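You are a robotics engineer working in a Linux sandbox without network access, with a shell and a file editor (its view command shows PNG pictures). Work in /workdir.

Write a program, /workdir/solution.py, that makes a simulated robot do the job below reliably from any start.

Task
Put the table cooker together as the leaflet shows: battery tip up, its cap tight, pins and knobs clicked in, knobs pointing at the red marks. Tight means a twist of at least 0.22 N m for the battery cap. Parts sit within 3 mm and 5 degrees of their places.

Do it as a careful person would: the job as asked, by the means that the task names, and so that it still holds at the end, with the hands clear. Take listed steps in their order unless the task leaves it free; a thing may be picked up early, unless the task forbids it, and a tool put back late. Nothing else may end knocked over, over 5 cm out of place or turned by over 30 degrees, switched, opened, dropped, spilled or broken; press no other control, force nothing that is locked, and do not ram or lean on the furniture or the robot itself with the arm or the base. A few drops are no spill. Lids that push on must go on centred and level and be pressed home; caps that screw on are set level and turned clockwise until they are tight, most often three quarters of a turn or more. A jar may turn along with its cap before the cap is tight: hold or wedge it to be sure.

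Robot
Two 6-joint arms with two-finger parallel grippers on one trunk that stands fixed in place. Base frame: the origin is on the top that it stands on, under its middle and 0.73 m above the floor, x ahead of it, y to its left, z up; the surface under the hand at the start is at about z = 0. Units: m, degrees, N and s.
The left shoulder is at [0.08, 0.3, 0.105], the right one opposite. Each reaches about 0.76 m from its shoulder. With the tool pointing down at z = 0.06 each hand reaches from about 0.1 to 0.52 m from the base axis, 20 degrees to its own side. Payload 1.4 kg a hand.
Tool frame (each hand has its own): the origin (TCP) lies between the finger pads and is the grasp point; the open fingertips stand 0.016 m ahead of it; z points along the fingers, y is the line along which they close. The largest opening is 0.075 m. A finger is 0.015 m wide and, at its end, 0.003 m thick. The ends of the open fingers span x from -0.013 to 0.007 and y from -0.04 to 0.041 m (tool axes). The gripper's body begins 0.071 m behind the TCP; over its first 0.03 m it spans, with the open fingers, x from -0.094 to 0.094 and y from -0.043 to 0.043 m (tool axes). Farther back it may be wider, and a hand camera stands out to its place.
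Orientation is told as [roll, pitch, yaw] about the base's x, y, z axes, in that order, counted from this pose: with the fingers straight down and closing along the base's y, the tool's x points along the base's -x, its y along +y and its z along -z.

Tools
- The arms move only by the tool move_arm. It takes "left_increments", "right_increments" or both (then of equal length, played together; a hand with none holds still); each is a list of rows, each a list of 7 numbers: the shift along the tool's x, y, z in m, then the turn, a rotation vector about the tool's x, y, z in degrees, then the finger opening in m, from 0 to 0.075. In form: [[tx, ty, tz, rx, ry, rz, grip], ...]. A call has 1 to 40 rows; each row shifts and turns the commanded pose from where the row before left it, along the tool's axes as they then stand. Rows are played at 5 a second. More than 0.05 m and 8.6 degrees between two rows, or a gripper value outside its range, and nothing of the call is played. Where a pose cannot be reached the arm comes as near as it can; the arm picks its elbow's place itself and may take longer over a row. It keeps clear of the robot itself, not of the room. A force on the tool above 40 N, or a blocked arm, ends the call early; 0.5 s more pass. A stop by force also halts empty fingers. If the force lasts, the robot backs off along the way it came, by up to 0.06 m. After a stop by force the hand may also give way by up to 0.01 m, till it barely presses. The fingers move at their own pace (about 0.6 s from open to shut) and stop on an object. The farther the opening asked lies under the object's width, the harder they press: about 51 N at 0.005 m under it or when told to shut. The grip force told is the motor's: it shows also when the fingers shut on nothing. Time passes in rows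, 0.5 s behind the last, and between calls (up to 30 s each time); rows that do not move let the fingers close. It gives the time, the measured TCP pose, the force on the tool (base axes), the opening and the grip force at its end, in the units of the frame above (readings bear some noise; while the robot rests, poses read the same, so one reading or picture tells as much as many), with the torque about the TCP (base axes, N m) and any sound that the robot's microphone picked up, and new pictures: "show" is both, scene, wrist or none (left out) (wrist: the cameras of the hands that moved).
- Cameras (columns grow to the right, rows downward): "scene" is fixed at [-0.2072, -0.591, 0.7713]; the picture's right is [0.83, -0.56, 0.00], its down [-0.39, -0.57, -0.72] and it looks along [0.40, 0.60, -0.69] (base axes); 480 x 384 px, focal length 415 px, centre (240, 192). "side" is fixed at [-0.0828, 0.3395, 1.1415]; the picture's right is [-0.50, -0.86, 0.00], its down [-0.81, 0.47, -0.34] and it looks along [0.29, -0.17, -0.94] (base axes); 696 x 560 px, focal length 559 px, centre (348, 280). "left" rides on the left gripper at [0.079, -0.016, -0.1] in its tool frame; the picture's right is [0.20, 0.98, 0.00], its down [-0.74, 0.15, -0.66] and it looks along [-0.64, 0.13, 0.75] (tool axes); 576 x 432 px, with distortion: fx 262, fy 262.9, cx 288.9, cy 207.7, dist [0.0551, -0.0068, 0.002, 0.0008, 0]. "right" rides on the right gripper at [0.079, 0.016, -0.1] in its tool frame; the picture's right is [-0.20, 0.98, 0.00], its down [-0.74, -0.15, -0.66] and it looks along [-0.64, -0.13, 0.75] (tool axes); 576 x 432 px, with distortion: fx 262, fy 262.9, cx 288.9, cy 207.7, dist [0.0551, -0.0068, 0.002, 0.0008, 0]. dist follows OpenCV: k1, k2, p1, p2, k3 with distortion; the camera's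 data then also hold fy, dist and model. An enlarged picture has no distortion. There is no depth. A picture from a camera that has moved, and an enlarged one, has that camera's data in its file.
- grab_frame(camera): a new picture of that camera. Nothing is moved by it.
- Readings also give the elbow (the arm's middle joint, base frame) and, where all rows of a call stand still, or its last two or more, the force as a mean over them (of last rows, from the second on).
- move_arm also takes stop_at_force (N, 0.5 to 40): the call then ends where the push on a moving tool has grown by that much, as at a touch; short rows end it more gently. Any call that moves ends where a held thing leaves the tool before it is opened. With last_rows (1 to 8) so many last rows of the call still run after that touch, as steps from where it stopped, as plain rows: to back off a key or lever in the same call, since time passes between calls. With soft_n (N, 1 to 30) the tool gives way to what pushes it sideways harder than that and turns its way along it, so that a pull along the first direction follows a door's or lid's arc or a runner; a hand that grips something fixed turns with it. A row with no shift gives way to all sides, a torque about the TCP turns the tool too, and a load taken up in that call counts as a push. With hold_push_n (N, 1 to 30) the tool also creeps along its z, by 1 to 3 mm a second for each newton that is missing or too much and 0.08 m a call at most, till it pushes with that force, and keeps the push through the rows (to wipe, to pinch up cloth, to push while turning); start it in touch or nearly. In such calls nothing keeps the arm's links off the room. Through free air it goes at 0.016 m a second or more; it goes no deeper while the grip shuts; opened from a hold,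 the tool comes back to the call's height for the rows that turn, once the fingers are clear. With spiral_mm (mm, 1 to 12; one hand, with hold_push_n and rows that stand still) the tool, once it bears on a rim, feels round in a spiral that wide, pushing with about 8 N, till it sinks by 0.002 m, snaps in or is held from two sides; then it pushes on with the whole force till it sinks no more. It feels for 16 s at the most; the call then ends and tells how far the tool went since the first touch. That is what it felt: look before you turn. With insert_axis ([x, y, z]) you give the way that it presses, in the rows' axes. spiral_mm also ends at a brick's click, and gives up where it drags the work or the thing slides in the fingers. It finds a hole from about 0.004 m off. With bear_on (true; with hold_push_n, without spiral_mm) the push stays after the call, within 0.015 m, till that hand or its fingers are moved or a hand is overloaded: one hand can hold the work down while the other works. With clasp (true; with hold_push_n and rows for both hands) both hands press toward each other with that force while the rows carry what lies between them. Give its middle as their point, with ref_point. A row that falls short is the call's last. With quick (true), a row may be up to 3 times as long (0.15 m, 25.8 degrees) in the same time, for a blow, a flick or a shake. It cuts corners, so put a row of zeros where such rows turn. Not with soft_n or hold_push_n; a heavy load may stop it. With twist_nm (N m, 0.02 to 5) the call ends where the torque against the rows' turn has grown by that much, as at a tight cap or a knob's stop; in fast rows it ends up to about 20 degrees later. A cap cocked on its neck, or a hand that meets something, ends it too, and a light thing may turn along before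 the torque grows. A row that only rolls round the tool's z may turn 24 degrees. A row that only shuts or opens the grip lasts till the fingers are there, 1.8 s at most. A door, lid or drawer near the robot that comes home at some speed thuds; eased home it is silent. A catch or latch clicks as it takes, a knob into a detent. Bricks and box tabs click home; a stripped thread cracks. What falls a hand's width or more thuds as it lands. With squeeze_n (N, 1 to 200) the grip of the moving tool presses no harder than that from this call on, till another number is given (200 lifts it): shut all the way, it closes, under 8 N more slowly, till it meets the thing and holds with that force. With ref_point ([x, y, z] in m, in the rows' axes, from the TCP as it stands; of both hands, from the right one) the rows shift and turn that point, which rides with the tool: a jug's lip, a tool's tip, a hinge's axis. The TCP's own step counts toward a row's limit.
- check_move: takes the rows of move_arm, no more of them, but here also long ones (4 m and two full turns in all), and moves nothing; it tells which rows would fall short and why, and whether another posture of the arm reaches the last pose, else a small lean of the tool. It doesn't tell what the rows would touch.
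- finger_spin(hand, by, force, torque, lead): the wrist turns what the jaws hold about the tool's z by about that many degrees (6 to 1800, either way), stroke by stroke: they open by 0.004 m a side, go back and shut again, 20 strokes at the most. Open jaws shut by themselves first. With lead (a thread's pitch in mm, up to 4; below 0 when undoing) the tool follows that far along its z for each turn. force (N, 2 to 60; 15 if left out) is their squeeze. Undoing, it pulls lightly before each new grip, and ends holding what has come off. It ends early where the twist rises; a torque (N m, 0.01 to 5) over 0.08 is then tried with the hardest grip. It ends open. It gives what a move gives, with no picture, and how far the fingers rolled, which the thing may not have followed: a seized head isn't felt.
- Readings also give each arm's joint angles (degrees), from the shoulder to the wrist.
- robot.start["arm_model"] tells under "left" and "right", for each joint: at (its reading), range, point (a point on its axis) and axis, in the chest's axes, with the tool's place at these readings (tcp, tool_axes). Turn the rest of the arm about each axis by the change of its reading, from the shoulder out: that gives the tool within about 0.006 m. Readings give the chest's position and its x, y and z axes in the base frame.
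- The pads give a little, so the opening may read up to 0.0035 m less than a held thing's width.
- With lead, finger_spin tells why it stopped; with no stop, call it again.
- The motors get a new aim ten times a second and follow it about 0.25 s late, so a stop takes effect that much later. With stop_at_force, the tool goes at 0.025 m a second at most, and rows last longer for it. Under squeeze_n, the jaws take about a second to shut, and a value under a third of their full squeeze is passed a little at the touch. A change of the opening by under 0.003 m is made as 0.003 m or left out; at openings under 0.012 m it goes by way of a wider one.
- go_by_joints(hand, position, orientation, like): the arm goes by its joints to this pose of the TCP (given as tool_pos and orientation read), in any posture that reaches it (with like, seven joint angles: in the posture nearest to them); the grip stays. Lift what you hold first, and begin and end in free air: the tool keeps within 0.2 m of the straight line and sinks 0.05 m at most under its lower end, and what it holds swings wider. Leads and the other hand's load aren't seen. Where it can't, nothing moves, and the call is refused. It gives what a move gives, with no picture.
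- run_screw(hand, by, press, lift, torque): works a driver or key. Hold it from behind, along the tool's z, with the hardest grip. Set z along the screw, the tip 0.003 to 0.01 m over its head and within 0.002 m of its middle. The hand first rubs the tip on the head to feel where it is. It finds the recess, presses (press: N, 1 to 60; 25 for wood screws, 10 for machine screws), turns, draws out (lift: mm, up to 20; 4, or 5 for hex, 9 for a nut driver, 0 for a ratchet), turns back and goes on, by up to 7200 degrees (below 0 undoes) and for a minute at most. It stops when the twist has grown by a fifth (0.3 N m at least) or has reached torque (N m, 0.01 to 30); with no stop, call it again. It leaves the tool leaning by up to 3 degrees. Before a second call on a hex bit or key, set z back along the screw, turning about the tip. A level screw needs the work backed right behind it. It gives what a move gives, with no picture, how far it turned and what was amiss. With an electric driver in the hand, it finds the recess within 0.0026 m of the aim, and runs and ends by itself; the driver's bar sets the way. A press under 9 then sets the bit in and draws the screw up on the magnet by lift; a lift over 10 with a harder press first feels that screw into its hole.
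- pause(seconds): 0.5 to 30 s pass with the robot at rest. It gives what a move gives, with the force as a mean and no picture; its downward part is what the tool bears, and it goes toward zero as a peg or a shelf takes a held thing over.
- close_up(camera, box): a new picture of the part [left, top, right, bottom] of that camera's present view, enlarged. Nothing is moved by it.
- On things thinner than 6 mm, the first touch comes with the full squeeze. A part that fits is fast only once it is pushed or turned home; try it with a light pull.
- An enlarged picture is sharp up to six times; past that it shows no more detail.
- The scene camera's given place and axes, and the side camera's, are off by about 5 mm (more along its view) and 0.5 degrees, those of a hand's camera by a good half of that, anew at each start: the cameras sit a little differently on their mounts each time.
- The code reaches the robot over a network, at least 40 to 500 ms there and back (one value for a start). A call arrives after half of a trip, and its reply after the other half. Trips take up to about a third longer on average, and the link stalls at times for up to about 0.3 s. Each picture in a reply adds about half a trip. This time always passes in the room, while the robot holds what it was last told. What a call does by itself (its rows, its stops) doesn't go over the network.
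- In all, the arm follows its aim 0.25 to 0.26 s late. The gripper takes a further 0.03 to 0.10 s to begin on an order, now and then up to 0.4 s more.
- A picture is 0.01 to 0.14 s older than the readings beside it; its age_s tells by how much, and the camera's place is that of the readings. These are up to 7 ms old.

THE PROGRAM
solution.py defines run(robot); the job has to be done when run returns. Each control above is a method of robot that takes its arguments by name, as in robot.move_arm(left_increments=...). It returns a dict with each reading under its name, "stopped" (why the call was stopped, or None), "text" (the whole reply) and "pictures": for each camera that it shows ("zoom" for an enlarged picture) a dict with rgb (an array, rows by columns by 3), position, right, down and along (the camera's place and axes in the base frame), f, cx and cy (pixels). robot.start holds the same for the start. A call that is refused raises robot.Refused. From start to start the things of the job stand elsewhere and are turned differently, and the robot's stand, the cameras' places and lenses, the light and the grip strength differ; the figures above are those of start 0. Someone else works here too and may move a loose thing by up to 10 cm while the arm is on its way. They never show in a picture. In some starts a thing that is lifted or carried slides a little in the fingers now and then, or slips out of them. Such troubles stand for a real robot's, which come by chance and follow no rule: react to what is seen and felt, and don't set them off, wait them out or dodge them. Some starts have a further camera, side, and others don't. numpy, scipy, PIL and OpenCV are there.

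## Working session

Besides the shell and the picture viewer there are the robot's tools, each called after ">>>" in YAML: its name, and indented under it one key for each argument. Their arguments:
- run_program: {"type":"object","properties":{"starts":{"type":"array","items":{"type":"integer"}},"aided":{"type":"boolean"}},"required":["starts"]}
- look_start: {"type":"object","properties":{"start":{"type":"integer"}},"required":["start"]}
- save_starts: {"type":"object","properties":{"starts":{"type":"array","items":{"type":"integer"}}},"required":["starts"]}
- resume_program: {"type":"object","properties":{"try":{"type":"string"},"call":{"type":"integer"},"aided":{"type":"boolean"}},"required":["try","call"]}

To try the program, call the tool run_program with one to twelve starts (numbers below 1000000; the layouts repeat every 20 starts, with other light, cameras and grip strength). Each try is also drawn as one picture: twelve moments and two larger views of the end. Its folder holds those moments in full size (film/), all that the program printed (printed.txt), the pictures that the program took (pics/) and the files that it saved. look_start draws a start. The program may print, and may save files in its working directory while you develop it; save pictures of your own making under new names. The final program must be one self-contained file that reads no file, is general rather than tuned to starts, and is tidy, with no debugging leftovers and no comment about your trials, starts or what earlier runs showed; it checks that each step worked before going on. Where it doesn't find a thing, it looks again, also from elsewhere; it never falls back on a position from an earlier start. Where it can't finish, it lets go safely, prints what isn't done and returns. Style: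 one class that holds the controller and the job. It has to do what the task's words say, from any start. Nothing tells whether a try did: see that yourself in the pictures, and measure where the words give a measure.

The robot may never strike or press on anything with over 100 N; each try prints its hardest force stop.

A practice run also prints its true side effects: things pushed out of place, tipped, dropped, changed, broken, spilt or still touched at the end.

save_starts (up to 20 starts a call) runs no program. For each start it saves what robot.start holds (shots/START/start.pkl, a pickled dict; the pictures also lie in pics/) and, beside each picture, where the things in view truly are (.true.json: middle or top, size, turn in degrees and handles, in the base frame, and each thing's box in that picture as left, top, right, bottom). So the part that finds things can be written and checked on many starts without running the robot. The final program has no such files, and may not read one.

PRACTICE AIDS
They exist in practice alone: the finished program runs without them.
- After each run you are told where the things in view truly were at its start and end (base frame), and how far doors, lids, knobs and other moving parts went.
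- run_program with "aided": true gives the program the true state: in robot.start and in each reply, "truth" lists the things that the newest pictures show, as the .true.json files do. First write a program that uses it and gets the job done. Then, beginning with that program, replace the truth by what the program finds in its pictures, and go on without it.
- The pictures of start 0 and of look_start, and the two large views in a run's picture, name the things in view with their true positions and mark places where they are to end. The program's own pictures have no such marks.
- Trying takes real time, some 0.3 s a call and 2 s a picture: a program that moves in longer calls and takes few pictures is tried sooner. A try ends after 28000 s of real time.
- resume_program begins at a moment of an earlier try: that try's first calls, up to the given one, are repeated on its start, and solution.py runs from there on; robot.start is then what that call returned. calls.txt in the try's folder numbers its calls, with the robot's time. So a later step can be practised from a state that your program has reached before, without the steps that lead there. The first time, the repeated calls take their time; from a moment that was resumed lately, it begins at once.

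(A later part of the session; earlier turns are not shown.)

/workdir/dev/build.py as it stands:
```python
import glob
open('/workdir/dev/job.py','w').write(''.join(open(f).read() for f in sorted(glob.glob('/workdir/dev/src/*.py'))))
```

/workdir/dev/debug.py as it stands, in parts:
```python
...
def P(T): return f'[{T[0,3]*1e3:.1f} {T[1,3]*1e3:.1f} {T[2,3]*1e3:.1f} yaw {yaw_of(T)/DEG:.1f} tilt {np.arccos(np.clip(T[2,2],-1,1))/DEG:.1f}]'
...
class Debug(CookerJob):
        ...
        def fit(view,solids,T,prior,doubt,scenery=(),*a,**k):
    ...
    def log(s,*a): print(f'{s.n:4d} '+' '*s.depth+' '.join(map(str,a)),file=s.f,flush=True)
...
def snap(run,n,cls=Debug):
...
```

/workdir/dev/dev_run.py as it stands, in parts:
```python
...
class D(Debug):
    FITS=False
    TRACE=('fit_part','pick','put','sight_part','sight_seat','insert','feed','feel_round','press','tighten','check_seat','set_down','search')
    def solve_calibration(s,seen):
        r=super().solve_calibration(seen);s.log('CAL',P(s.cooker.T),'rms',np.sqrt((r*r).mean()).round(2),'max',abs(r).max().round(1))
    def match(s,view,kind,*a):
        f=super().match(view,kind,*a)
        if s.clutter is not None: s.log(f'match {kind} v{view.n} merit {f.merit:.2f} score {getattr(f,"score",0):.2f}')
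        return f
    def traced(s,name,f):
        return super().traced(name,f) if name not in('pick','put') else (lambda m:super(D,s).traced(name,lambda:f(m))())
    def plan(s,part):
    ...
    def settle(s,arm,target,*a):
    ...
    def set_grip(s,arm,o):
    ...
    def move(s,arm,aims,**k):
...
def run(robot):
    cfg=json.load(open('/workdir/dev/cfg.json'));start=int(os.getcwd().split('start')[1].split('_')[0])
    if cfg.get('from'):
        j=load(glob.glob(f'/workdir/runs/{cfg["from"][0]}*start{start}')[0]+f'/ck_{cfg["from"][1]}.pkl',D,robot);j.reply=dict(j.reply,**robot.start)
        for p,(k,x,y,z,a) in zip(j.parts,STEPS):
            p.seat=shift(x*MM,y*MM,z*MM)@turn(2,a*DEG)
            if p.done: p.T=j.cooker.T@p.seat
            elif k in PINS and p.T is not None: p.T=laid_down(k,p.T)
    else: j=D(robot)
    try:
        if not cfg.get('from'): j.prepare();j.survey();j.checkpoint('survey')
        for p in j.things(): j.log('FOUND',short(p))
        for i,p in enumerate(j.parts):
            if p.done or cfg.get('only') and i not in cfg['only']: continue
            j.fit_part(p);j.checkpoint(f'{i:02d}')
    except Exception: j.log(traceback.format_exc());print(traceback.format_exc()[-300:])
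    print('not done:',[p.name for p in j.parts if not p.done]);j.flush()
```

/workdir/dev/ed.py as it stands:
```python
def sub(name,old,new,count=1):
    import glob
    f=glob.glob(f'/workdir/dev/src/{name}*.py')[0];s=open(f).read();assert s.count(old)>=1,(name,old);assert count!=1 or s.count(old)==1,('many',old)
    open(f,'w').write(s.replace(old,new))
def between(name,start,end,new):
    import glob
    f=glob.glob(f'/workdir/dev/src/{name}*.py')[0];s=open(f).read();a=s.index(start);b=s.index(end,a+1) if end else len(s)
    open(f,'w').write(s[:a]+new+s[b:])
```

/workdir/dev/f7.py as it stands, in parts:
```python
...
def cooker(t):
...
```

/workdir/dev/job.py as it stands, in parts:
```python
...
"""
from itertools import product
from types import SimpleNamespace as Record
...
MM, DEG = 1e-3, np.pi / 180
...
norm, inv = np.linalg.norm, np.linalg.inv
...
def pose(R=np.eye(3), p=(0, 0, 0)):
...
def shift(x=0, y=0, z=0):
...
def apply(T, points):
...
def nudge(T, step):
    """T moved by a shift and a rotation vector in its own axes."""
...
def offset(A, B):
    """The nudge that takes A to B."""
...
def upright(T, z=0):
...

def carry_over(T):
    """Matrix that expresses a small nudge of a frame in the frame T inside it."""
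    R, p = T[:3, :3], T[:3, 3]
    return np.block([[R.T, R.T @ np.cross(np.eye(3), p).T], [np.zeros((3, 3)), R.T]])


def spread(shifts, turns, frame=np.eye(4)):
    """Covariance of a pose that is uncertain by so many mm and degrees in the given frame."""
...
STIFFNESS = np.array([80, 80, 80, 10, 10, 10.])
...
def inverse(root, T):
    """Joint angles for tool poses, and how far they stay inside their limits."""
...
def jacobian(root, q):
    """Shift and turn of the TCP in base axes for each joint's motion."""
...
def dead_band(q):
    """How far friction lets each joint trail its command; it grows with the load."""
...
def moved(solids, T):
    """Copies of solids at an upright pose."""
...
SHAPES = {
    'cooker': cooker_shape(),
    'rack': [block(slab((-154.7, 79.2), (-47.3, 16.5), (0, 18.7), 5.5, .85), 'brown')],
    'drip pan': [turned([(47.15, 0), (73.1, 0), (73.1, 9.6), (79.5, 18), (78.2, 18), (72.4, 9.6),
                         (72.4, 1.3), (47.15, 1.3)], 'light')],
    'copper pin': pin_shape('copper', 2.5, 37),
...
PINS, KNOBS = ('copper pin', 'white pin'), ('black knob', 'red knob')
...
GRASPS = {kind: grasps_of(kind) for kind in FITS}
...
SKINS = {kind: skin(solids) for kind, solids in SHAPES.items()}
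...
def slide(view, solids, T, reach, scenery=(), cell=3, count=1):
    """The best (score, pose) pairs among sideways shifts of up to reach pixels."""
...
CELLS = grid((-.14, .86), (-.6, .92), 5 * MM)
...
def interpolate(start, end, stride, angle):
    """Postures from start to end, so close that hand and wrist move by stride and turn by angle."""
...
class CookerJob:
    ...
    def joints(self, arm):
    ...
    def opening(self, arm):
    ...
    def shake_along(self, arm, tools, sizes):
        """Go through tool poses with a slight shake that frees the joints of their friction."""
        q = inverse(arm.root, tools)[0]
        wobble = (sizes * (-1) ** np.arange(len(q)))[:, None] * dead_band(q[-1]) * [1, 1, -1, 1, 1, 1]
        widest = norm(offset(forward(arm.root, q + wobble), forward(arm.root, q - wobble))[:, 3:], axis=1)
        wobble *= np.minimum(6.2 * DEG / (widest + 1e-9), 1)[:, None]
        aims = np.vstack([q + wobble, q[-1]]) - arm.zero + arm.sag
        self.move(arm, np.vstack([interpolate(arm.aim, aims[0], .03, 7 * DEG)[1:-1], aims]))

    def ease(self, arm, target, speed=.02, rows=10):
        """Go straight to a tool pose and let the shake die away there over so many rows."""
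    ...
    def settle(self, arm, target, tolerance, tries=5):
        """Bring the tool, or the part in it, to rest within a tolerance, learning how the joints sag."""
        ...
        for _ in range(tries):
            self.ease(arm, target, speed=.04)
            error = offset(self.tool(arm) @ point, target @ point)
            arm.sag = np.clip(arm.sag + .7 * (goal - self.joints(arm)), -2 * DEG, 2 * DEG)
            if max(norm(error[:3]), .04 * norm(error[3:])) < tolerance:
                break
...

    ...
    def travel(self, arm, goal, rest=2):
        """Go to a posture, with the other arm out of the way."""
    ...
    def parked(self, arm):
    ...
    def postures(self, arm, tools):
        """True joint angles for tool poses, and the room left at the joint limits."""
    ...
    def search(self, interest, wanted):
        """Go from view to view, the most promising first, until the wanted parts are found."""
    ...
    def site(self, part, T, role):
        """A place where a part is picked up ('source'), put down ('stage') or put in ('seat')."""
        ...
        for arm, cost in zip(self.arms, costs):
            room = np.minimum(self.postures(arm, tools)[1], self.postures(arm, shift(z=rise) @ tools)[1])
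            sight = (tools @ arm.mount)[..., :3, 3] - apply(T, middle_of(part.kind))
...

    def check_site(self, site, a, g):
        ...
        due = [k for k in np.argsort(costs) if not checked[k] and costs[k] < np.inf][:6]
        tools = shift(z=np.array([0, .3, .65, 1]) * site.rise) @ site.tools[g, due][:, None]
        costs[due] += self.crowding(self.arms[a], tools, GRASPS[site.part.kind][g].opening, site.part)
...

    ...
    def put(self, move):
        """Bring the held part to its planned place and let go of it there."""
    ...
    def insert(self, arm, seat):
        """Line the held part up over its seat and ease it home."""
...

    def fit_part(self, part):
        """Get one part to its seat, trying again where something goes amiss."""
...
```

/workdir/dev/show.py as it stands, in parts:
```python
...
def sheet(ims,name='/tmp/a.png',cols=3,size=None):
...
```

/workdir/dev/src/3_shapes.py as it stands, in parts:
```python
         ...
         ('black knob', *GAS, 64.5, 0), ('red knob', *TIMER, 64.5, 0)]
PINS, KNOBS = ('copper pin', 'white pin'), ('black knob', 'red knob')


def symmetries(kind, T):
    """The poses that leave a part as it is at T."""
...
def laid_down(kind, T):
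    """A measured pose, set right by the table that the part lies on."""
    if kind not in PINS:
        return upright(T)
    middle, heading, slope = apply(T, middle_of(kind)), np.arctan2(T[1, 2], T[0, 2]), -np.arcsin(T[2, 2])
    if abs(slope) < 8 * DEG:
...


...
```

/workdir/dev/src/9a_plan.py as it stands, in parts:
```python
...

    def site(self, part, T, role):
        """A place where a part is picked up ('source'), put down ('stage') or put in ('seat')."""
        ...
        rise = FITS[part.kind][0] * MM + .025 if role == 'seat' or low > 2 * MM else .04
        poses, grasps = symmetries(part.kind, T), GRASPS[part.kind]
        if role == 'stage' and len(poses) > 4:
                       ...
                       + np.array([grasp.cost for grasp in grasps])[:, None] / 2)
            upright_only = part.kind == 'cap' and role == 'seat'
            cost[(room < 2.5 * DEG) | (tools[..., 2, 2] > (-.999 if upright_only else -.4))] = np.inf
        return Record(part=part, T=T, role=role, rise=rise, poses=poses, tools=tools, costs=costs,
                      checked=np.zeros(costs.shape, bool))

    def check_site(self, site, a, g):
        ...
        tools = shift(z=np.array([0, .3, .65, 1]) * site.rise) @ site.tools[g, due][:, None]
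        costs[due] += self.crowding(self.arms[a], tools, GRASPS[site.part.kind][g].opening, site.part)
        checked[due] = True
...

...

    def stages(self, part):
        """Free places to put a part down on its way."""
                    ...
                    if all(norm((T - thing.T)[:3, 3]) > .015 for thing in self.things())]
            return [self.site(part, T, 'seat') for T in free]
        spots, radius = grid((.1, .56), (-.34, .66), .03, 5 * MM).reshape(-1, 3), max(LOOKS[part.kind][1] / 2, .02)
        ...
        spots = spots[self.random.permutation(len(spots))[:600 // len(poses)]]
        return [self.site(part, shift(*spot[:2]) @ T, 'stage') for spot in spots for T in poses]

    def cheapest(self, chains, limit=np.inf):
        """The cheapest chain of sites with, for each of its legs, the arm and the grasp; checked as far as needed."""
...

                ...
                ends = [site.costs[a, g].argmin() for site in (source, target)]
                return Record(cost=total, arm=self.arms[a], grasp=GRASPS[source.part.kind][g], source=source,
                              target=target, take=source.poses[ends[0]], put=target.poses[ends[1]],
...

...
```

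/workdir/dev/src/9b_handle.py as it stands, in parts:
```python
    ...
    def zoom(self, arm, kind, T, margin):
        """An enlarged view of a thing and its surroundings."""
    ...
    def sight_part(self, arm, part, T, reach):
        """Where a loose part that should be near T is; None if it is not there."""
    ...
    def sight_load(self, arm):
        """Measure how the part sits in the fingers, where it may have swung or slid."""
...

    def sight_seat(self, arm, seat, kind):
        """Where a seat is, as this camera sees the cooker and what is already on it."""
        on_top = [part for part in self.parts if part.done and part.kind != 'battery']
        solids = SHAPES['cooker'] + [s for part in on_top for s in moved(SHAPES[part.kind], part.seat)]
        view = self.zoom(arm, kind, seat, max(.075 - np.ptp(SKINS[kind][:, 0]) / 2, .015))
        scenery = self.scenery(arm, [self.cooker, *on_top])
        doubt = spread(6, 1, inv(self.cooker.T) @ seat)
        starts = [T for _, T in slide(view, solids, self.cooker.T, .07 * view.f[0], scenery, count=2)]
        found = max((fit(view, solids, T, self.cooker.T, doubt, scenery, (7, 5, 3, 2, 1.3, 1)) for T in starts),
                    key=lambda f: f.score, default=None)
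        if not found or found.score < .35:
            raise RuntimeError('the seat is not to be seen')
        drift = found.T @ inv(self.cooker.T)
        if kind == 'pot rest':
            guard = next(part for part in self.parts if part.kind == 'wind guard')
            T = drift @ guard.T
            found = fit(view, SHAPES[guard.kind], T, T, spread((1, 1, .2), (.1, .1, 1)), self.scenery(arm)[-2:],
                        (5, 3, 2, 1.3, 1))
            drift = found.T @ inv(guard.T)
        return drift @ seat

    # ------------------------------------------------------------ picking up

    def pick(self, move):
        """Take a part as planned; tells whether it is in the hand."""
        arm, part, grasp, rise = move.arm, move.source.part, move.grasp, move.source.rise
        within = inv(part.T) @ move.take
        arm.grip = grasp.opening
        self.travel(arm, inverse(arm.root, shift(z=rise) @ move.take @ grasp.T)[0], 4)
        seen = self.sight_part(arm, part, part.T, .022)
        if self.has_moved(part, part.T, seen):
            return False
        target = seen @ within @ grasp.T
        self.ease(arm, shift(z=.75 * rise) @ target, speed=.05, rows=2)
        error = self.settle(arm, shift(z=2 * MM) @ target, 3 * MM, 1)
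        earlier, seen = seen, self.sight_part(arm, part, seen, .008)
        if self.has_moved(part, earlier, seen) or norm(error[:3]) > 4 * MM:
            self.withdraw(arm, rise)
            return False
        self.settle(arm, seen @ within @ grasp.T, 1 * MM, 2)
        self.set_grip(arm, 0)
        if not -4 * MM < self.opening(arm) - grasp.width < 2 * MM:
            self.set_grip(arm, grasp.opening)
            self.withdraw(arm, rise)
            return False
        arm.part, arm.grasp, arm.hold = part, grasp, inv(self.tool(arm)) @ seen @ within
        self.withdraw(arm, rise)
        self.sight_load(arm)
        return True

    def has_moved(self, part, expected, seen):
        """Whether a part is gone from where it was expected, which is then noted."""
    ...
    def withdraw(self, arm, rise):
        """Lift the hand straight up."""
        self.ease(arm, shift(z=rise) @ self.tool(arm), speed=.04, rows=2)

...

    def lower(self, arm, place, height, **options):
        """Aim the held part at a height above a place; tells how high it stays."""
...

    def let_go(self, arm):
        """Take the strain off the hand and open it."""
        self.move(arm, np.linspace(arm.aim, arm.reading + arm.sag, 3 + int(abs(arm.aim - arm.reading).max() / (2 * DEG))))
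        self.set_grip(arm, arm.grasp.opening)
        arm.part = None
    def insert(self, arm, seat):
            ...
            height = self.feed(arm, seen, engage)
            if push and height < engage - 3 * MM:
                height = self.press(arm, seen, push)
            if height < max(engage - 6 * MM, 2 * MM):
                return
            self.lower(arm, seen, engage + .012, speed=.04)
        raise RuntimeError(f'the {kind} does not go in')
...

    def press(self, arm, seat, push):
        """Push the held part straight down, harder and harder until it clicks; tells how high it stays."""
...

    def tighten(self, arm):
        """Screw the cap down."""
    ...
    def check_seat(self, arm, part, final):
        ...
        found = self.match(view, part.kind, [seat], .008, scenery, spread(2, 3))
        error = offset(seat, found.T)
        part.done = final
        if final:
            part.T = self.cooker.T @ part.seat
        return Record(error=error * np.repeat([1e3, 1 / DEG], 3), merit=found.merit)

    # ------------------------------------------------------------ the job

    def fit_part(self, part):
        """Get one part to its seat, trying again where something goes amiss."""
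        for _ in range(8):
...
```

```bash
cd /workdir/dev; grep -v 'FOUND\|> sight' ../runs/015_start21/log.txt | cut -c1-170 | sed 's/  */ /g' | head -130
```

```text
 91 > fit_part drip pan[163.7 -33.8 0.0 yaw -0.3 tilt 0.0] 
 91 PLAN drip pan right final=True c0.3 t27 [163.7 -33.8 0.0 yaw 159.7 tilt 0.0] -> [259.2 253.5 56.0 yaw 157.9 tilt 0.0] cpu 0
 91 > pick 
 94 match drip pan v94 merit 0.81 score 0.83
 94 < sight_part [165.5 -32.2 -0.9 yaw -0.3 tilt 0.3] cpu 0.3
 96 settle x1 [ 0.89 2.66 2.04 -0.65 0.3 -0.08] sag [ 0.19 0.39 0.18 -0.97 -0.27 0.19]
 97 match drip pan v97 merit 0.79 score 0.84
 97 < sight_part [167.1 -33.0 -0.3 yaw -0.0 tilt 0.4] cpu 0.4
 99 settle x2 [-0.66 0.83 -0.88 -0.24 -0.06 -0.03] sag [-0.2 0.41 0.15 -1.02 -0.47 -0.16]
 100 grip 0.0 2.2 57.0
 102 match drip pan v102 merit 0.64 score 0.81
 102 load change [-2.19 -0.08 0.73 -0.49 -0.47 -0.74] vs plan (tool) [-2.53 0.67 -1.49] opening 2.2
 102 < pick True cpu 1.1
 102 > put 
 103 > insert right [259.2 253.5 56.0 yaw 157.9 tilt 0.0] 
 104 match drip pan v104 merit 0.47 score 0.76
 104 match drip pan v104 merit 0.47 score 0.76
 104 load change [-0.06 -0.04 -0.1 0.06 0.09 -0.01] vs plan (tool) [-2.59 0.66 -1.38] opening 2.2
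 105 < sight_seat [258.1 253.7 56.2 yaw 158.2 tilt 0.3] cpu 0.3
 110 settle x5 [-0.11 -0.81 2.95 -0.48 -0.08 0.04] sag [ 0.26 -1.06 -0.92 -1.77 -0.59 0.15]
 111 match drip pan v111 merit 0.51 score 0.80
 111 match drip pan v111 merit 0.51 score 0.80
 111 load change [ 0.04 0.06 -0.02 0.08 -0.05 0.02] vs plan (tool) [-2.55 0.59 -1.39] opening 2.2
 112 < sight_seat [258.5 253.7 57.2 yaw 158.0 tilt 0.3] cpu 0.3
 117 settle x5 [-0.61 0.12 -1.7 0.14 -0.05 0.02] sag [ 0.12 -0.76 -0.58 -1.68 -0.65 0.16]
 117 > feed right [258.5 253.7 57.2 yaw 158.0 tilt 0.3] 0.015 
 118 lower 10.0 -> 10.8 [-0.3 0.32 10.82 -0.15 0.05 -0.12] F [1.6, 2.0, 0.7]
 119 lower -3.0 -> 2.8 [ 0.12 -0.22 2.85 -0.64 0.05 -0.01] F [-1.6, -1.5, -2.1]
 120 lower -3.0 -> 2.2 [ 0.56 -0.31 2.18 -0.54 0.15 -0.01] F [-2.3, -5.6, -2.7]
 121 lower -3.0 -> -0.1 [ 0.67 -0.61 -0.08 -0.44 0.15 -0.02] F [1.0, 2.4, 0.3]
 121 < feed -7.087e-05 cpu 0.0
 123 grip 16.5 16.1 0.1
 124 > check_seat right drip pan[259.2 253.5 56.0 yaw 157.9 tilt 0.0] True 
 125 < sight_seat [258.6 253.5 56.6 yaw 158.0 tilt 0.2] cpu 0.4
 126 match drip pan v126 merit 0.69 score 0.81
 126 < check_seat rec(error=[ 1.06 -4.8 2.74 2.43 0.69 0. ],merit=0.6948) cpu 0.8
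 126 < put None cpu 4.1
 126 < fit_part None cpu 5.3
 126 CHECKPOINT 00 real 163 cpu 6 clock 339.1
 126 > fit_part copper pin[18.8 454.4 5.5 yaw -155.2 tilt 90.0] 
 126 PLAN copper pin left final=False c4.4 t90 [18.8 454.4 5.5 yaw -155.2 tilt 90.0] -> [267.4 26.3 5.5 yaw -160.0 tilt 90.0] cpu 5
 126 > pick 
 129 match copper pin v129 merit 0.81 score 0.82
 129 < sight_part [19.5 453.1 6.7 yaw -155.5 tilt 89.4] cpu 0.3
 131 settle x1 [ 0.43 -0.97 0.44 -0.06 -0.25 -0.08] sag [-0.33 0.18 -0.06 -0.11 -0.18 -0.39]
 132 match copper pin v132 merit 0.79 score 0.84
 132 < sight_part [19.7 452.9 6.8 yaw -155.9 tilt 89.4] cpu 0.4
 133 settle x1 [ 0.7 0.65 0.23 -0.06 -0.15 0.17] sag [-0.59 0.09 0.02 -0.07 -0.29 -0.53]
 134 grip 0.0 9.6 57.1
 136 match copper pin v136 merit 0.60 score 0.80
 136 match copper pin v136 merit 0.60 score 0.81
 136 load change [-0.18 -1.13 -0.01 0.5 -0.52 0.08] vs plan (tool) [0.88 0.19 0.09] opening 9.6
 136 < pick True cpu 1.3
 136 > put 
 138 > set_down left [267.4 26.3 5.5 yaw -160.0 tilt 90.0] 
 139 match copper pin v139 merit 0.61 score 0.82
 139 match copper pin v139 merit 0.61 score 0.83
 139 load change [-0.13 -0.03 -0.09 -0.36 0.51 -0.03] vs plan (tool) [ 0.97 0.16 -0.03] opening 9.6
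 141 settle x2 [-2.52 0.18 -1.54 -0.15 -0.08 0.46] sag [ 0.13 -0.25 0.03 -0.09 -0.05 0.26]
 142 lower 6.0 -> 5.1 [-5.08 -0.17 0.67 0.25 0. -0.26] F [0.4, -0.7, 0.4]
 143 lower 2.0 -> 1.6 [-1.61 0.97 0.11 0.15 0.02 -0.06] F [0.5, -2.0, 0.2]
 144 lower -2.0 -> 0.9 [-0.93 0.59 -0.67 0.05 0.02 0.04] F [1.4, -1.2, 2.8]
 146 grip 21.0 20.4 0.2
 147 PLAN copper pin left final=True c4.4 t-45 [267.4 26.3 5.5 yaw -43.4 tilt 90.0] -> [234.2 280.5 62.0 yaw 127.9 tilt 0.0] cpu 1
 147 > pick 
 150 match copper pin v150 merit 0.80 score 0.83
 150 < sight_part [271.4 28.0 5.7 yaw 20.0 tilt 90.1] cpu 0.3
 152 settle x1 [-0.92 -0.32 1.39 -0.08 -0.61 0.14] sag [ 0.14 -0.05 -0.02 -0.15 -0.48 0.3 ]
 153 match copper pin v153 merit 0.66 score 0.81
 153 < sight_part [270.9 28.3 7.3 yaw -159.8 tilt 89.9] cpu 0.4
 154 settle x1 [-0.34 -0.51 0.21 0.05 -0.2 -0.27] sag [ 0.12 -0.01 -0.02 -0.2 -0.62 0.12]
 155 grip 0.0 9.6 57.6
 157 match copper pin v157 merit 0.73 score 0.83
 157 load change [-0.12 0.53 0.55 -0. 0.03 -0.49] vs plan (tool) [ 0.15 0.18 -0.1 ] opening 9.6
 157 < pick True cpu 1.1
 157 > put 
 158 > insert left [234.2 280.5 62.0 yaw 127.9 tilt 0.0] 
 159 match copper pin v159 merit 0.73 score 0.82
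 159 load change [ 0.04 0.01 0.04 0.03 -0.04 -0.01] vs plan (tool) [ 0.14 0.19 -0.16] opening 9.6
 160 < sight_seat [233.1 284.9 62.9 yaw 129.0 tilt 2.5] cpu 0.5
 162 settle x2 [-0.67 -0.83 1.41 -0.15 0.65 -0.01] sag [-0.07 0.38 -0.06 -0.28 0.79 0.15]
 163 match copper pin v163 merit 0.73 score 0.83
 163 load change [ 0.08 -0.21 0.02 -0.42 -0.16 0.22] vs plan (tool) [ 0.1 -0.02 -0.23] opening 9.6
 164 < sight_seat [232.8 284.2 62.7 yaw 128.9 tilt 2.5] cpu 0.5
 166 settle x2 [ 0.26 0.13 0.04 0.37 -0.21 0.14] sag [-0.14 0.34 -0. -0.11 0.69 -0.1 ]
 166 > feed left [232.8 284.2 62.7 yaw 128.9 tilt 2.5] 0.009 
 167 lower 4.0 -> 7.4 [-0.9 -0.47 7.37 0.21 0.42 0.21] F [-0.4, 0.5, 1.1]
 168 lower -0.6 -> 7.4 [-3. 0.03 7.32 0.45 1.38 0.43] F [-1.4, 0.1, 2.3]
 168 > feel_round left [232.8 284.2 62.7 yaw 128.9 tilt 2.5] 0.007405 
 170 < feel_round 0.005535 cpu 0.0
 171 lower -2.5 -> 1.1 [-0.56 -4.88 1.29 -0.91 0.87 0.76] F [-0.9, 3.4, 0.6]
 172 lower -3.0 -> 0.3 [-0.36 -5.41 0.49 -0.96 0.76 0.73] F [1.8, 1.1, 2.1]
 172 < feed 0.0003191 cpu 0.0
 172 > press left [232.8 284.2 62.7 yaw 128.9 tilt 2.5] 30 
 173 press F [-0.7, 2.5, 5.9] z 87.89 lead [-0.09 0.5 0.65 -2.37 -3.35 -0.25]
 174 press F [-0.8, 2.3, 8.5] z 86.88 lead [-0.05 0.96 0.96 -4.17 -6.79 -0.11]
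 175 press F [0.4, 2.1, 11.5] z 86.37 lead [-0.17 1.14 1.45 -5.95 -9.96 -0.2 ]
 176 press F [-0.6, 0.8, 16.0] z 85.47 lead [ -0.11 1.08 1.93 -7.56 -12.99 -0.34]
 177 press F [-1.5, 0.4, 21.7] z 84.87 lead [ -0.08 1.44 2.33 -9.33 -16.07 -0.2 ]
 178 press F [-0.9, 0.0, 23.4] z 84.35 lead [ -0.17 1.75 2.74 -11.01 -19.11 -0.49]
 179 press F [-1.6, 0.1, 28.8] z 83.26 lead [ -0.18 1.35 3.24 -12.75 -22.11 -0.61]
 179 < press -0.006705 cpu 0.0
 181 grip 21.0 20.4 0.0
 182 > check_seat left copper pin[234.2 280.5 62.0 yaw 127.9 tilt 0.0] True 
 183 < sight_seat [231.2 282.0 63.9 yaw 130.1 tilt 0.8] cpu 0.4
 184 match copper pin v184 merit 0.55 score 0.60
 184 < check_seat rec(error=[ 1.34 -2.59 7.32 6. 3.04 0.01],merit=0.5494) cpu 0.6
 184 < fit_part None cpu 12.4
 184 CHECKPOINT 01 real 451 cpu 18 clock 509.1
```

```bash
cd /workdir/dev; cat > ovl.py <<'EOF'
import sys,glob,cv2;sys.path.insert(0,'/workdir/dev')
from show import sheet
d=glob.glob(f'/workdir/runs/{sys.argv[1]}')[0];N=[int(a) for a in sys.argv[2:]];w=576 if len(N)<7 else 432
sheet([cv2.imread(f'{d}/ov/{n:04d}.jpg')[:,:,::-1] for n in N],'/tmp/a.png',min(len(N),1750//w),(w,w*3//4))
EOF
python ovl.py 015_start21 112 126 163 164 183 184
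```

```text
(no output)
```

View /tmp/a.png

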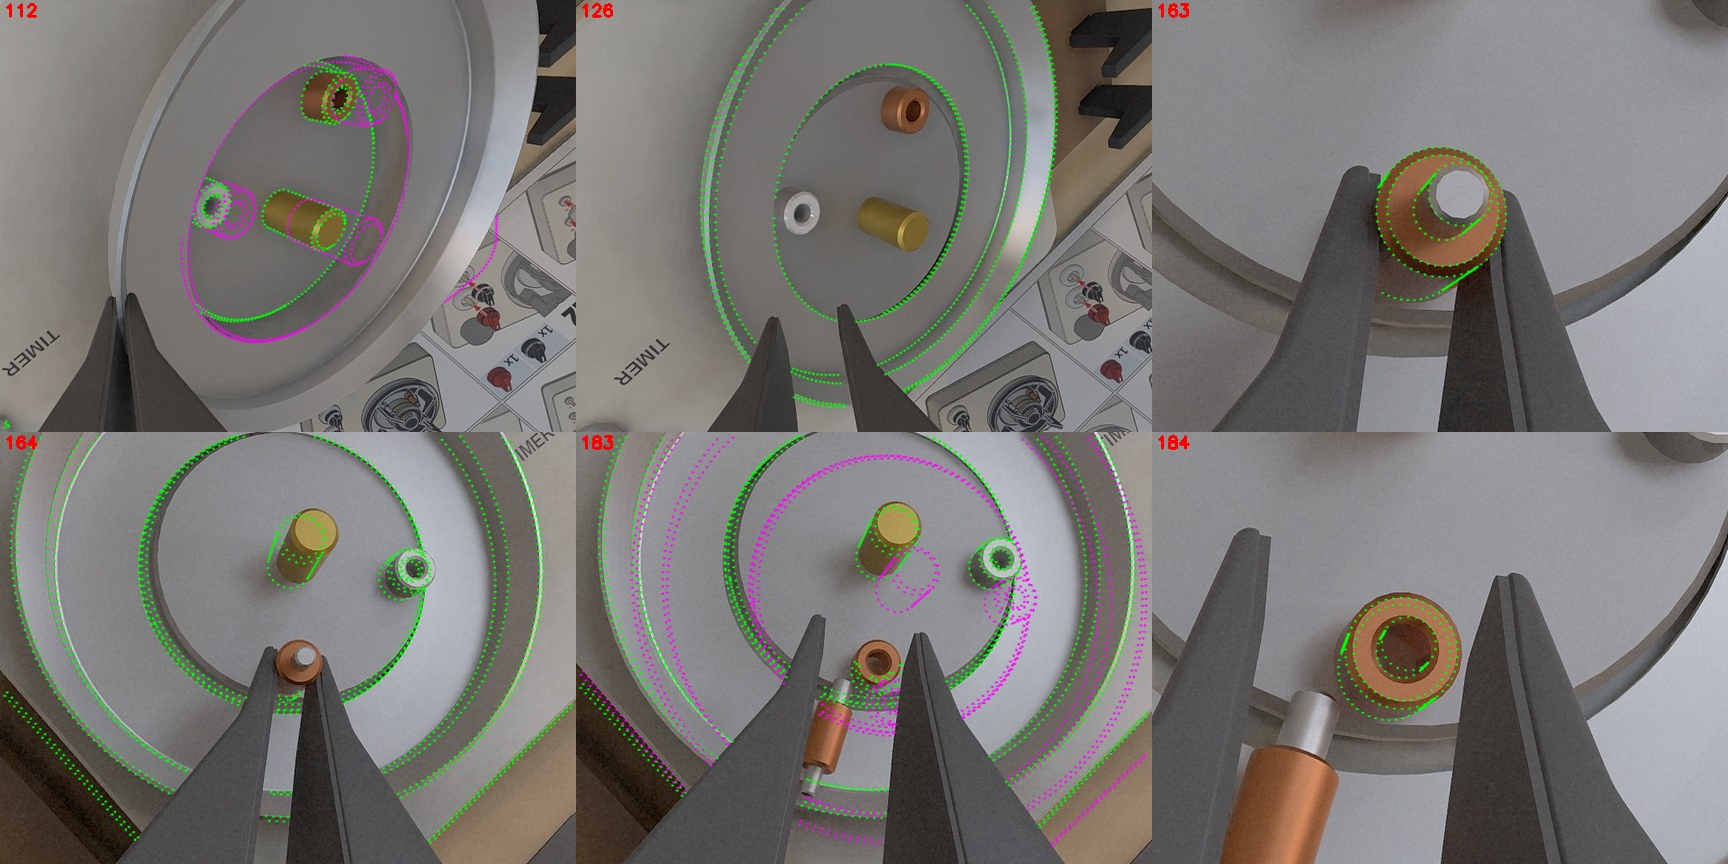

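```bash
cd /workdir/dev; python - <<'EOF'
from ed import *
sub('1','''def carry_over(T):''','''def raised(tools, height):
    """Tool poses drawn back by a height, as nearly upward as the plane of the fingers allows."""
    up = Z - tools[..., 2:3, 1] * tools[..., :3, 1]
    return pose(p=up * np.asarray(height)[..., None] / norm(up, axis=-1, keepdims=True)) @ tools


def carry_over(T):''')
sub('3','''    """A measured pose, set right by the table that the part lies on."""
    if kind not in PINS:
        return upright(T)
''','''    """A measured pose, set right by the table if the part lies on it."""
    if apply(T, SKINS[kind][:, :3])[:, 2].min() > .012 or kind not in PINS and T[2, 2] < np.cos(5 * DEG):
        return T
    if kind not in PINS:
        return upright(T)
''')
sub('9a',"room = np.minimum(self.postures(arm, tools)[1], self.postures(arm, shift(z=rise) @ tools)[1])",
"room = np.min([self.postures(arm, U)[1] for U in (tools, shift(z=rise) @ tools, raised(tools, rise))], 0)")
sub('9a',"tools = shift(z=np.array([0, .3, .65, 1]) * site.rise) @ site.tools[g, due][:, None]","tools = raised(site.tools[g, due][:, None], np.array([0, .3, .65, 1]) * site.rise)")
sub('6','''            if max(norm(error[:3]), .04 * norm(error[3:])) < tolerance:''','''            if max(norm(miss * [1, 1, .4]), .04 * norm(error[3:])) < tolerance:''')
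sub('6','''            arm.sag = np.clip(arm.sag + .7''','''            miss = ((target - self.tool(arm)) @ point)[:3, 3]
            arm.sag = np.clip(arm.sag + .7''')
between('9b','    def sight_seat','    # ------------------------------------------------------------ picking','''    def sight_seat(self, arm, seat, kind):
        """Where a seat is, as this camera sees the cooker and what is already on it."""
        def together(things):
            return [s for thing in things for s in moved(SHAPES[thing.kind], inv(self.cooker.T) @ thing.T)]

        built = [self.cooker] + [part for part in self.parts if part.done and part.kind != 'battery']
        view = self.zoom(arm, kind, seat, max(.075 - np.ptp(SKINS[kind][:, 0]) / 2, .015))
        solids, scenery, frame = together(built), self.scenery(arm, built), inv(self.cooker.T) @ seat
        starts = [T for _, T in slide(view, solids, self.cooker.T, .07 * view.f[0], scenery, count=2)]
        rough = max((fit(view, solids, T, self.cooker.T, spread(6, .8, frame), scenery, (7, 5, 3, 2, 1.3))
                     for T in starts), key=lambda f: f.score, default=None)
        if not rough or rough.score < .35:
            raise RuntimeError('the seat is not to be seen')
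        # Pan, guard and rests have play, so the last word goes to what holds the part.
        hosts = [thing for thing in built if (thing.kind == 'wind guard' if kind == 'pot rest' else thing.kind not in LOOSE)]
        scenery.append((together([thing for thing in built if thing.kind in LOOSE and
                                  not any(thing is host for host in hosts)]), rough.T))
        doubt = spread((1, 1, .4), (.15, .15, .7), frame)
        return fit(view, together(hosts), rough.T, rough.T, doubt, scenery, (4, 3, 2, 1.3, 1)).T @ frame

''')
sub('3',"PINS, KNOBS = ('copper pin', 'white pin'), ('black knob', 'red knob')","PINS, KNOBS = ('copper pin', 'white pin'), ('black knob', 'red knob')\nLOOSE = ('drip pan', 'wind guard', 'pot rest')")
between('9b','    def pick(','    def has_moved','''    def pick(self, move):
        """Take a part as planned; tells whether it is in the hand."""
        arm, part, grasp, rise = move.arm, move.source.part, move.grasp, move.source.rise
        within = inv(part.T) @ move.take
        arm.grip = grasp.opening
        self.travel(arm, inverse(arm.root, raised(move.take @ grasp.T, rise))[0], 4)
        seen = self.sight_part(arm, part, part.T, .022)
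        if self.has_moved(part, part.T, seen):
            return False
        target = seen @ within @ grasp.T
        self.ease(arm, raised(target, .7 * rise), speed=.05, rows=2)
        error = self.settle(arm, raised(target, 2 * MM), 2.5 * MM, 2)
        earlier, seen = seen, self.sight_part(arm, part, seen, .008)
        if self.has_moved(part, earlier, seen) or norm(error[:3]) > 4 * MM:
            self.withdraw(arm, rise)
            return False
        self.settle(arm, seen @ within @ grasp.T, .8 * MM, 2)
        self.set_grip(arm, 0)
        if not -4 * MM < self.opening(arm) - grasp.width < 2 * MM:
            self.set_grip(arm, grasp.opening)
            self.withdraw(arm, rise)
            return False
        arm.part, arm.grasp, arm.hold = part, grasp, inv(self.tool(arm)) @ seen @ within
        self.withdraw(arm, rise)
        self.sight_load(arm)
        return True

''')
sub('9b','''        """Lift the hand straight up."""
        self.ease(arm, shift(z=rise) @ self.tool(arm), speed=.04, rows=2)''','''        """Lift the held part straight up, or draw the open fingers off it."""
        tool = self.tool(arm)
        self.ease(arm, shift(z=rise) @ tool if arm.part else raised(tool, rise), speed=.04, rows=2)''')
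sub('9b','''            if push and height < engage - 3 * MM:
                height = self.press(arm, seen, push)
            if height < max(engage - 6 * MM, 2 * MM):
                return
''','''            aside = norm((self.tool(arm) @ arm.hold - seen)[:2, 3])
            if height < max(engage - 4 * MM, 2 * MM) and aside < 3.5 * MM and (not push or self.press(arm, push)):
                return
''')
between('9b','    def press(','    def tighten','''    def press(self, arm, push):
        """Push the held part straight down, harder and harder; tells whether it clicked."""
        for force in np.arange(6, push + 1, 4):
            if 'click' in self.reply['text'].lower():
                break
            q = self.joints(arm)
            aim = arm.reading + arm.sag - force * jacobian(arm.root, q)[2] / STIFFNESS
            self.move(arm, np.vstack([interpolate(arm.aim, aim, .006, 2 * DEG)[1:], aim, aim]))
        self.relax(arm)
        return True

''')
sub('9b','''        """Take the strain off the hand and open it."""
        self.move(arm, np.linspace(arm.aim, arm.reading + arm.sag, 3 + int(abs(arm.aim - arm.reading).max() / (2 * DEG))))
''','''        self.relax(arm)
''')
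sub('9b','''    def let_go(''','''    def relax(self, arm):
        """Take the strain off the hand."""
        self.move(arm, interpolate(arm.aim, arm.reading + arm.sag, .01, 3 * DEG))

    def let_go(''')
between('9b','        error = offset(seat, found.T)','    # ------------------------------------------------------------ the job','''        error = offset(seat, found.T)
        if found.merit < .35:
            part.T = None
        elif norm(error[:3]) > 2.5 * MM or norm(error[3:]) > 4 * DEG:
            part.T = nudge(part.T, error)
        else:
            part.T, part.done = nudge(part.T, error * [1, 1, 0, 0, 0, 1] * (part.kind in LOOSE)), final
        return Record(error=error * np.repeat([1e3, 1 / DEG], 3), merit=found.merit)

''')
s=open('dev_run.py').read()
s=s.replace("""    def lower(s""","""    def ease(s,arm,target,**k):
        super().ease(arm,target,**k)
        if sys._getframe(1).f_code.co_name=='settle': q=inverse(arm.root,target)[0];s.log('EASE',arm.side,q/DEG,(s.joints(arm)-q)/DEG,arm.sag/DEG,dead_band(q)/DEG,bool(arm.part))
    def lower(s""")
s=s.replace("            if p.done: p.T=j.cooker.T@p.seat\n            elif k in PINS and p.T","            if k in PINS and p.T")
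open('dev_run.py','w').write(s)
EOF
python build.py; echo '{}' > cfg.json
python - <<'EOF'
import sys;sys.path.insert(0,'.')
from debug import *
import os;os.chdir('/tmp')
j,v=snap('015_start21',164);print(P(j.sight_seat(j.left,j.cooker.T@j.parts[1].seat,'copper pin')))
j,v=snap('015_start21',112);print(P(j.sight_seat(j.right,j.cooker.T@j.parts[0].seat,'drip pan')))
EOF
```

```text
[232.2 282.2 61.2 yaw -1.4 tilt 2.0]
[258.4 253.7 57.3 yaw -2.0 tilt 0.3]
```

```bash
cd /workdir/dev; python - <<'EOF'
from ed import *
sub('9a','''    def site(self, part, T, role):''','''    def site(self, part, T, role, grasps=None):''')
sub('9a',"poses, grasps = symmetries(part.kind, T), GRASPS[part.kind]","poses, grasps = symmetries(part.kind, T), grasps or GRASPS[part.kind]")
sub('9a',"poses=poses, tools=tools, costs=costs,\n","poses=poses, grasps=grasps, tools=tools, costs=costs,\n")
sub('9a',"GRASPS[site.part.kind][g].opening, site.part)","site.grasps[g].opening, site.part)")
sub('9a',"    def stages(self, part):","    def stages(self, part, grasps=None):")
sub('9a',"self.site(part, T, 'seat') for T in free]","self.site(part, T, 'seat', grasps) for T in free]")
sub('9a',"@ T, 'stage') for spot","@ T, 'stage', grasps) for spot")
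sub('9a',"grasp=GRASPS[source.part.kind][g], source=source,","grasp=source.grasps[g], source=source,")
sub('9a',"(-.999 if upright_only else -.4)","(-.99 if upright_only else -.4)")
sub('9a',"upright_only = part.kind == 'cap' and role == 'seat'","upright_only = part.kind == 'cap' and role == 'seat' and len(grasps) > 1")
sub('9a',"(-.99 if upright_only else -.4)","(-.999 if upright_only else -.4)")
s=open('src/9a_plan.py').read().rstrip('\n')+'''

    def plan_held(self, arm, to_seat):
        """A move for the part in the hand as it really sits there: to its seat, or else to any free place."""
        part, grasps = arm.part, [Record(**{**vars(arm.grasp), 'T': inv(arm.hold)})]
        costs = np.array([[[0 if holder is arm else np.inf]] for holder in self.arms])
        hand = Record(part=part, grasps=grasps, poses=[None], costs=costs, checked=costs >= 0)
        move = to_seat and self.cheapest([(hand, self.site(part, self.cooker.T @ part.seat, 'seat', grasps))])
        if not move:
            move = self.cheapest([(hand, stage) for stage in self.stages(part, grasps)])
            if not move:
                raise RuntimeError(f'there is no place to put the {part.name} down')
            move.final = False
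        return move

'''
open('src/9a_plan.py','w').write(s)
sub('6','''        q = inverse(arm.root, tools)[0]
        wobble =''','''        q, room = self.postures(arm, tools)
        if room[-1] < -2 * DEG:
            raise RuntimeError(f'the {arm.side} arm does not reach that far')
        wobble =''')
between('9b','    def fit_part(',None,'''    def recover(self):
        """After a mishap: note what was lost, get clear, and put down what is still held."""
        for arm in self.arms:
            if arm.part and self.opening(arm) < max(arm.grasp.width - 4 * MM, .8 * MM):
                arm.part.T = arm.part = None
            if not self.parked(arm):
                with suppress(RuntimeError):
                    self.relax(arm)
                    self.withdraw(arm, .03)
            if arm.part:
                self.put(self.plan_held(arm, False))

    def advance(self, part):
        """Take a part one move nearer to its seat."""
        if part.T is None:
            self.search(np.ones(CELLS.shape[:2]), [part])
        move = self.plan(part) if part.T is not None else None
        if move is None:
            return False
        twin = move.source.part
        twin.T, part.T, move.source.part = part.T, twin.T, part
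        if self.pick(move):
            slip = offset(move.arm.hold, inv(move.grasp.T))
            if norm(slip[:3]) > 5 * MM or norm(slip[3:]) > 6 * DEG:
                move = self.plan_held(move.arm, move.final)
            self.put(move)
        return True

    def fit_part(self, part):
        """Get one part to its seat, trying again where something goes amiss."""
        for _ in range(5):
            try:
                if part.done or not self.advance(part):
                    return
            except RuntimeError:
                self.recover()
''')
sub('1',"from itertools import product","from contextlib import suppress\nfrom itertools import product")
s=open('dev_run.py').read()
s=s.replace(",'search')",",'search','recover','advance')")
open('dev_run.py','w').write(s)
EOF
python build.py; python pl.py 013_start21 | cut -c1-200
```

```text
21 drip pan: r c0.3 t27 | copper pin: l>stage c4.4 t-90 l c4.4 t-45 (5s) | white pin: l>stage c4.3 t-105 l c4.2 t-45 (4s) | burner head: l c0.4 t10 | flame ring: l c3.0 t-20 | crown: r>stage c1.5 t0 l
```

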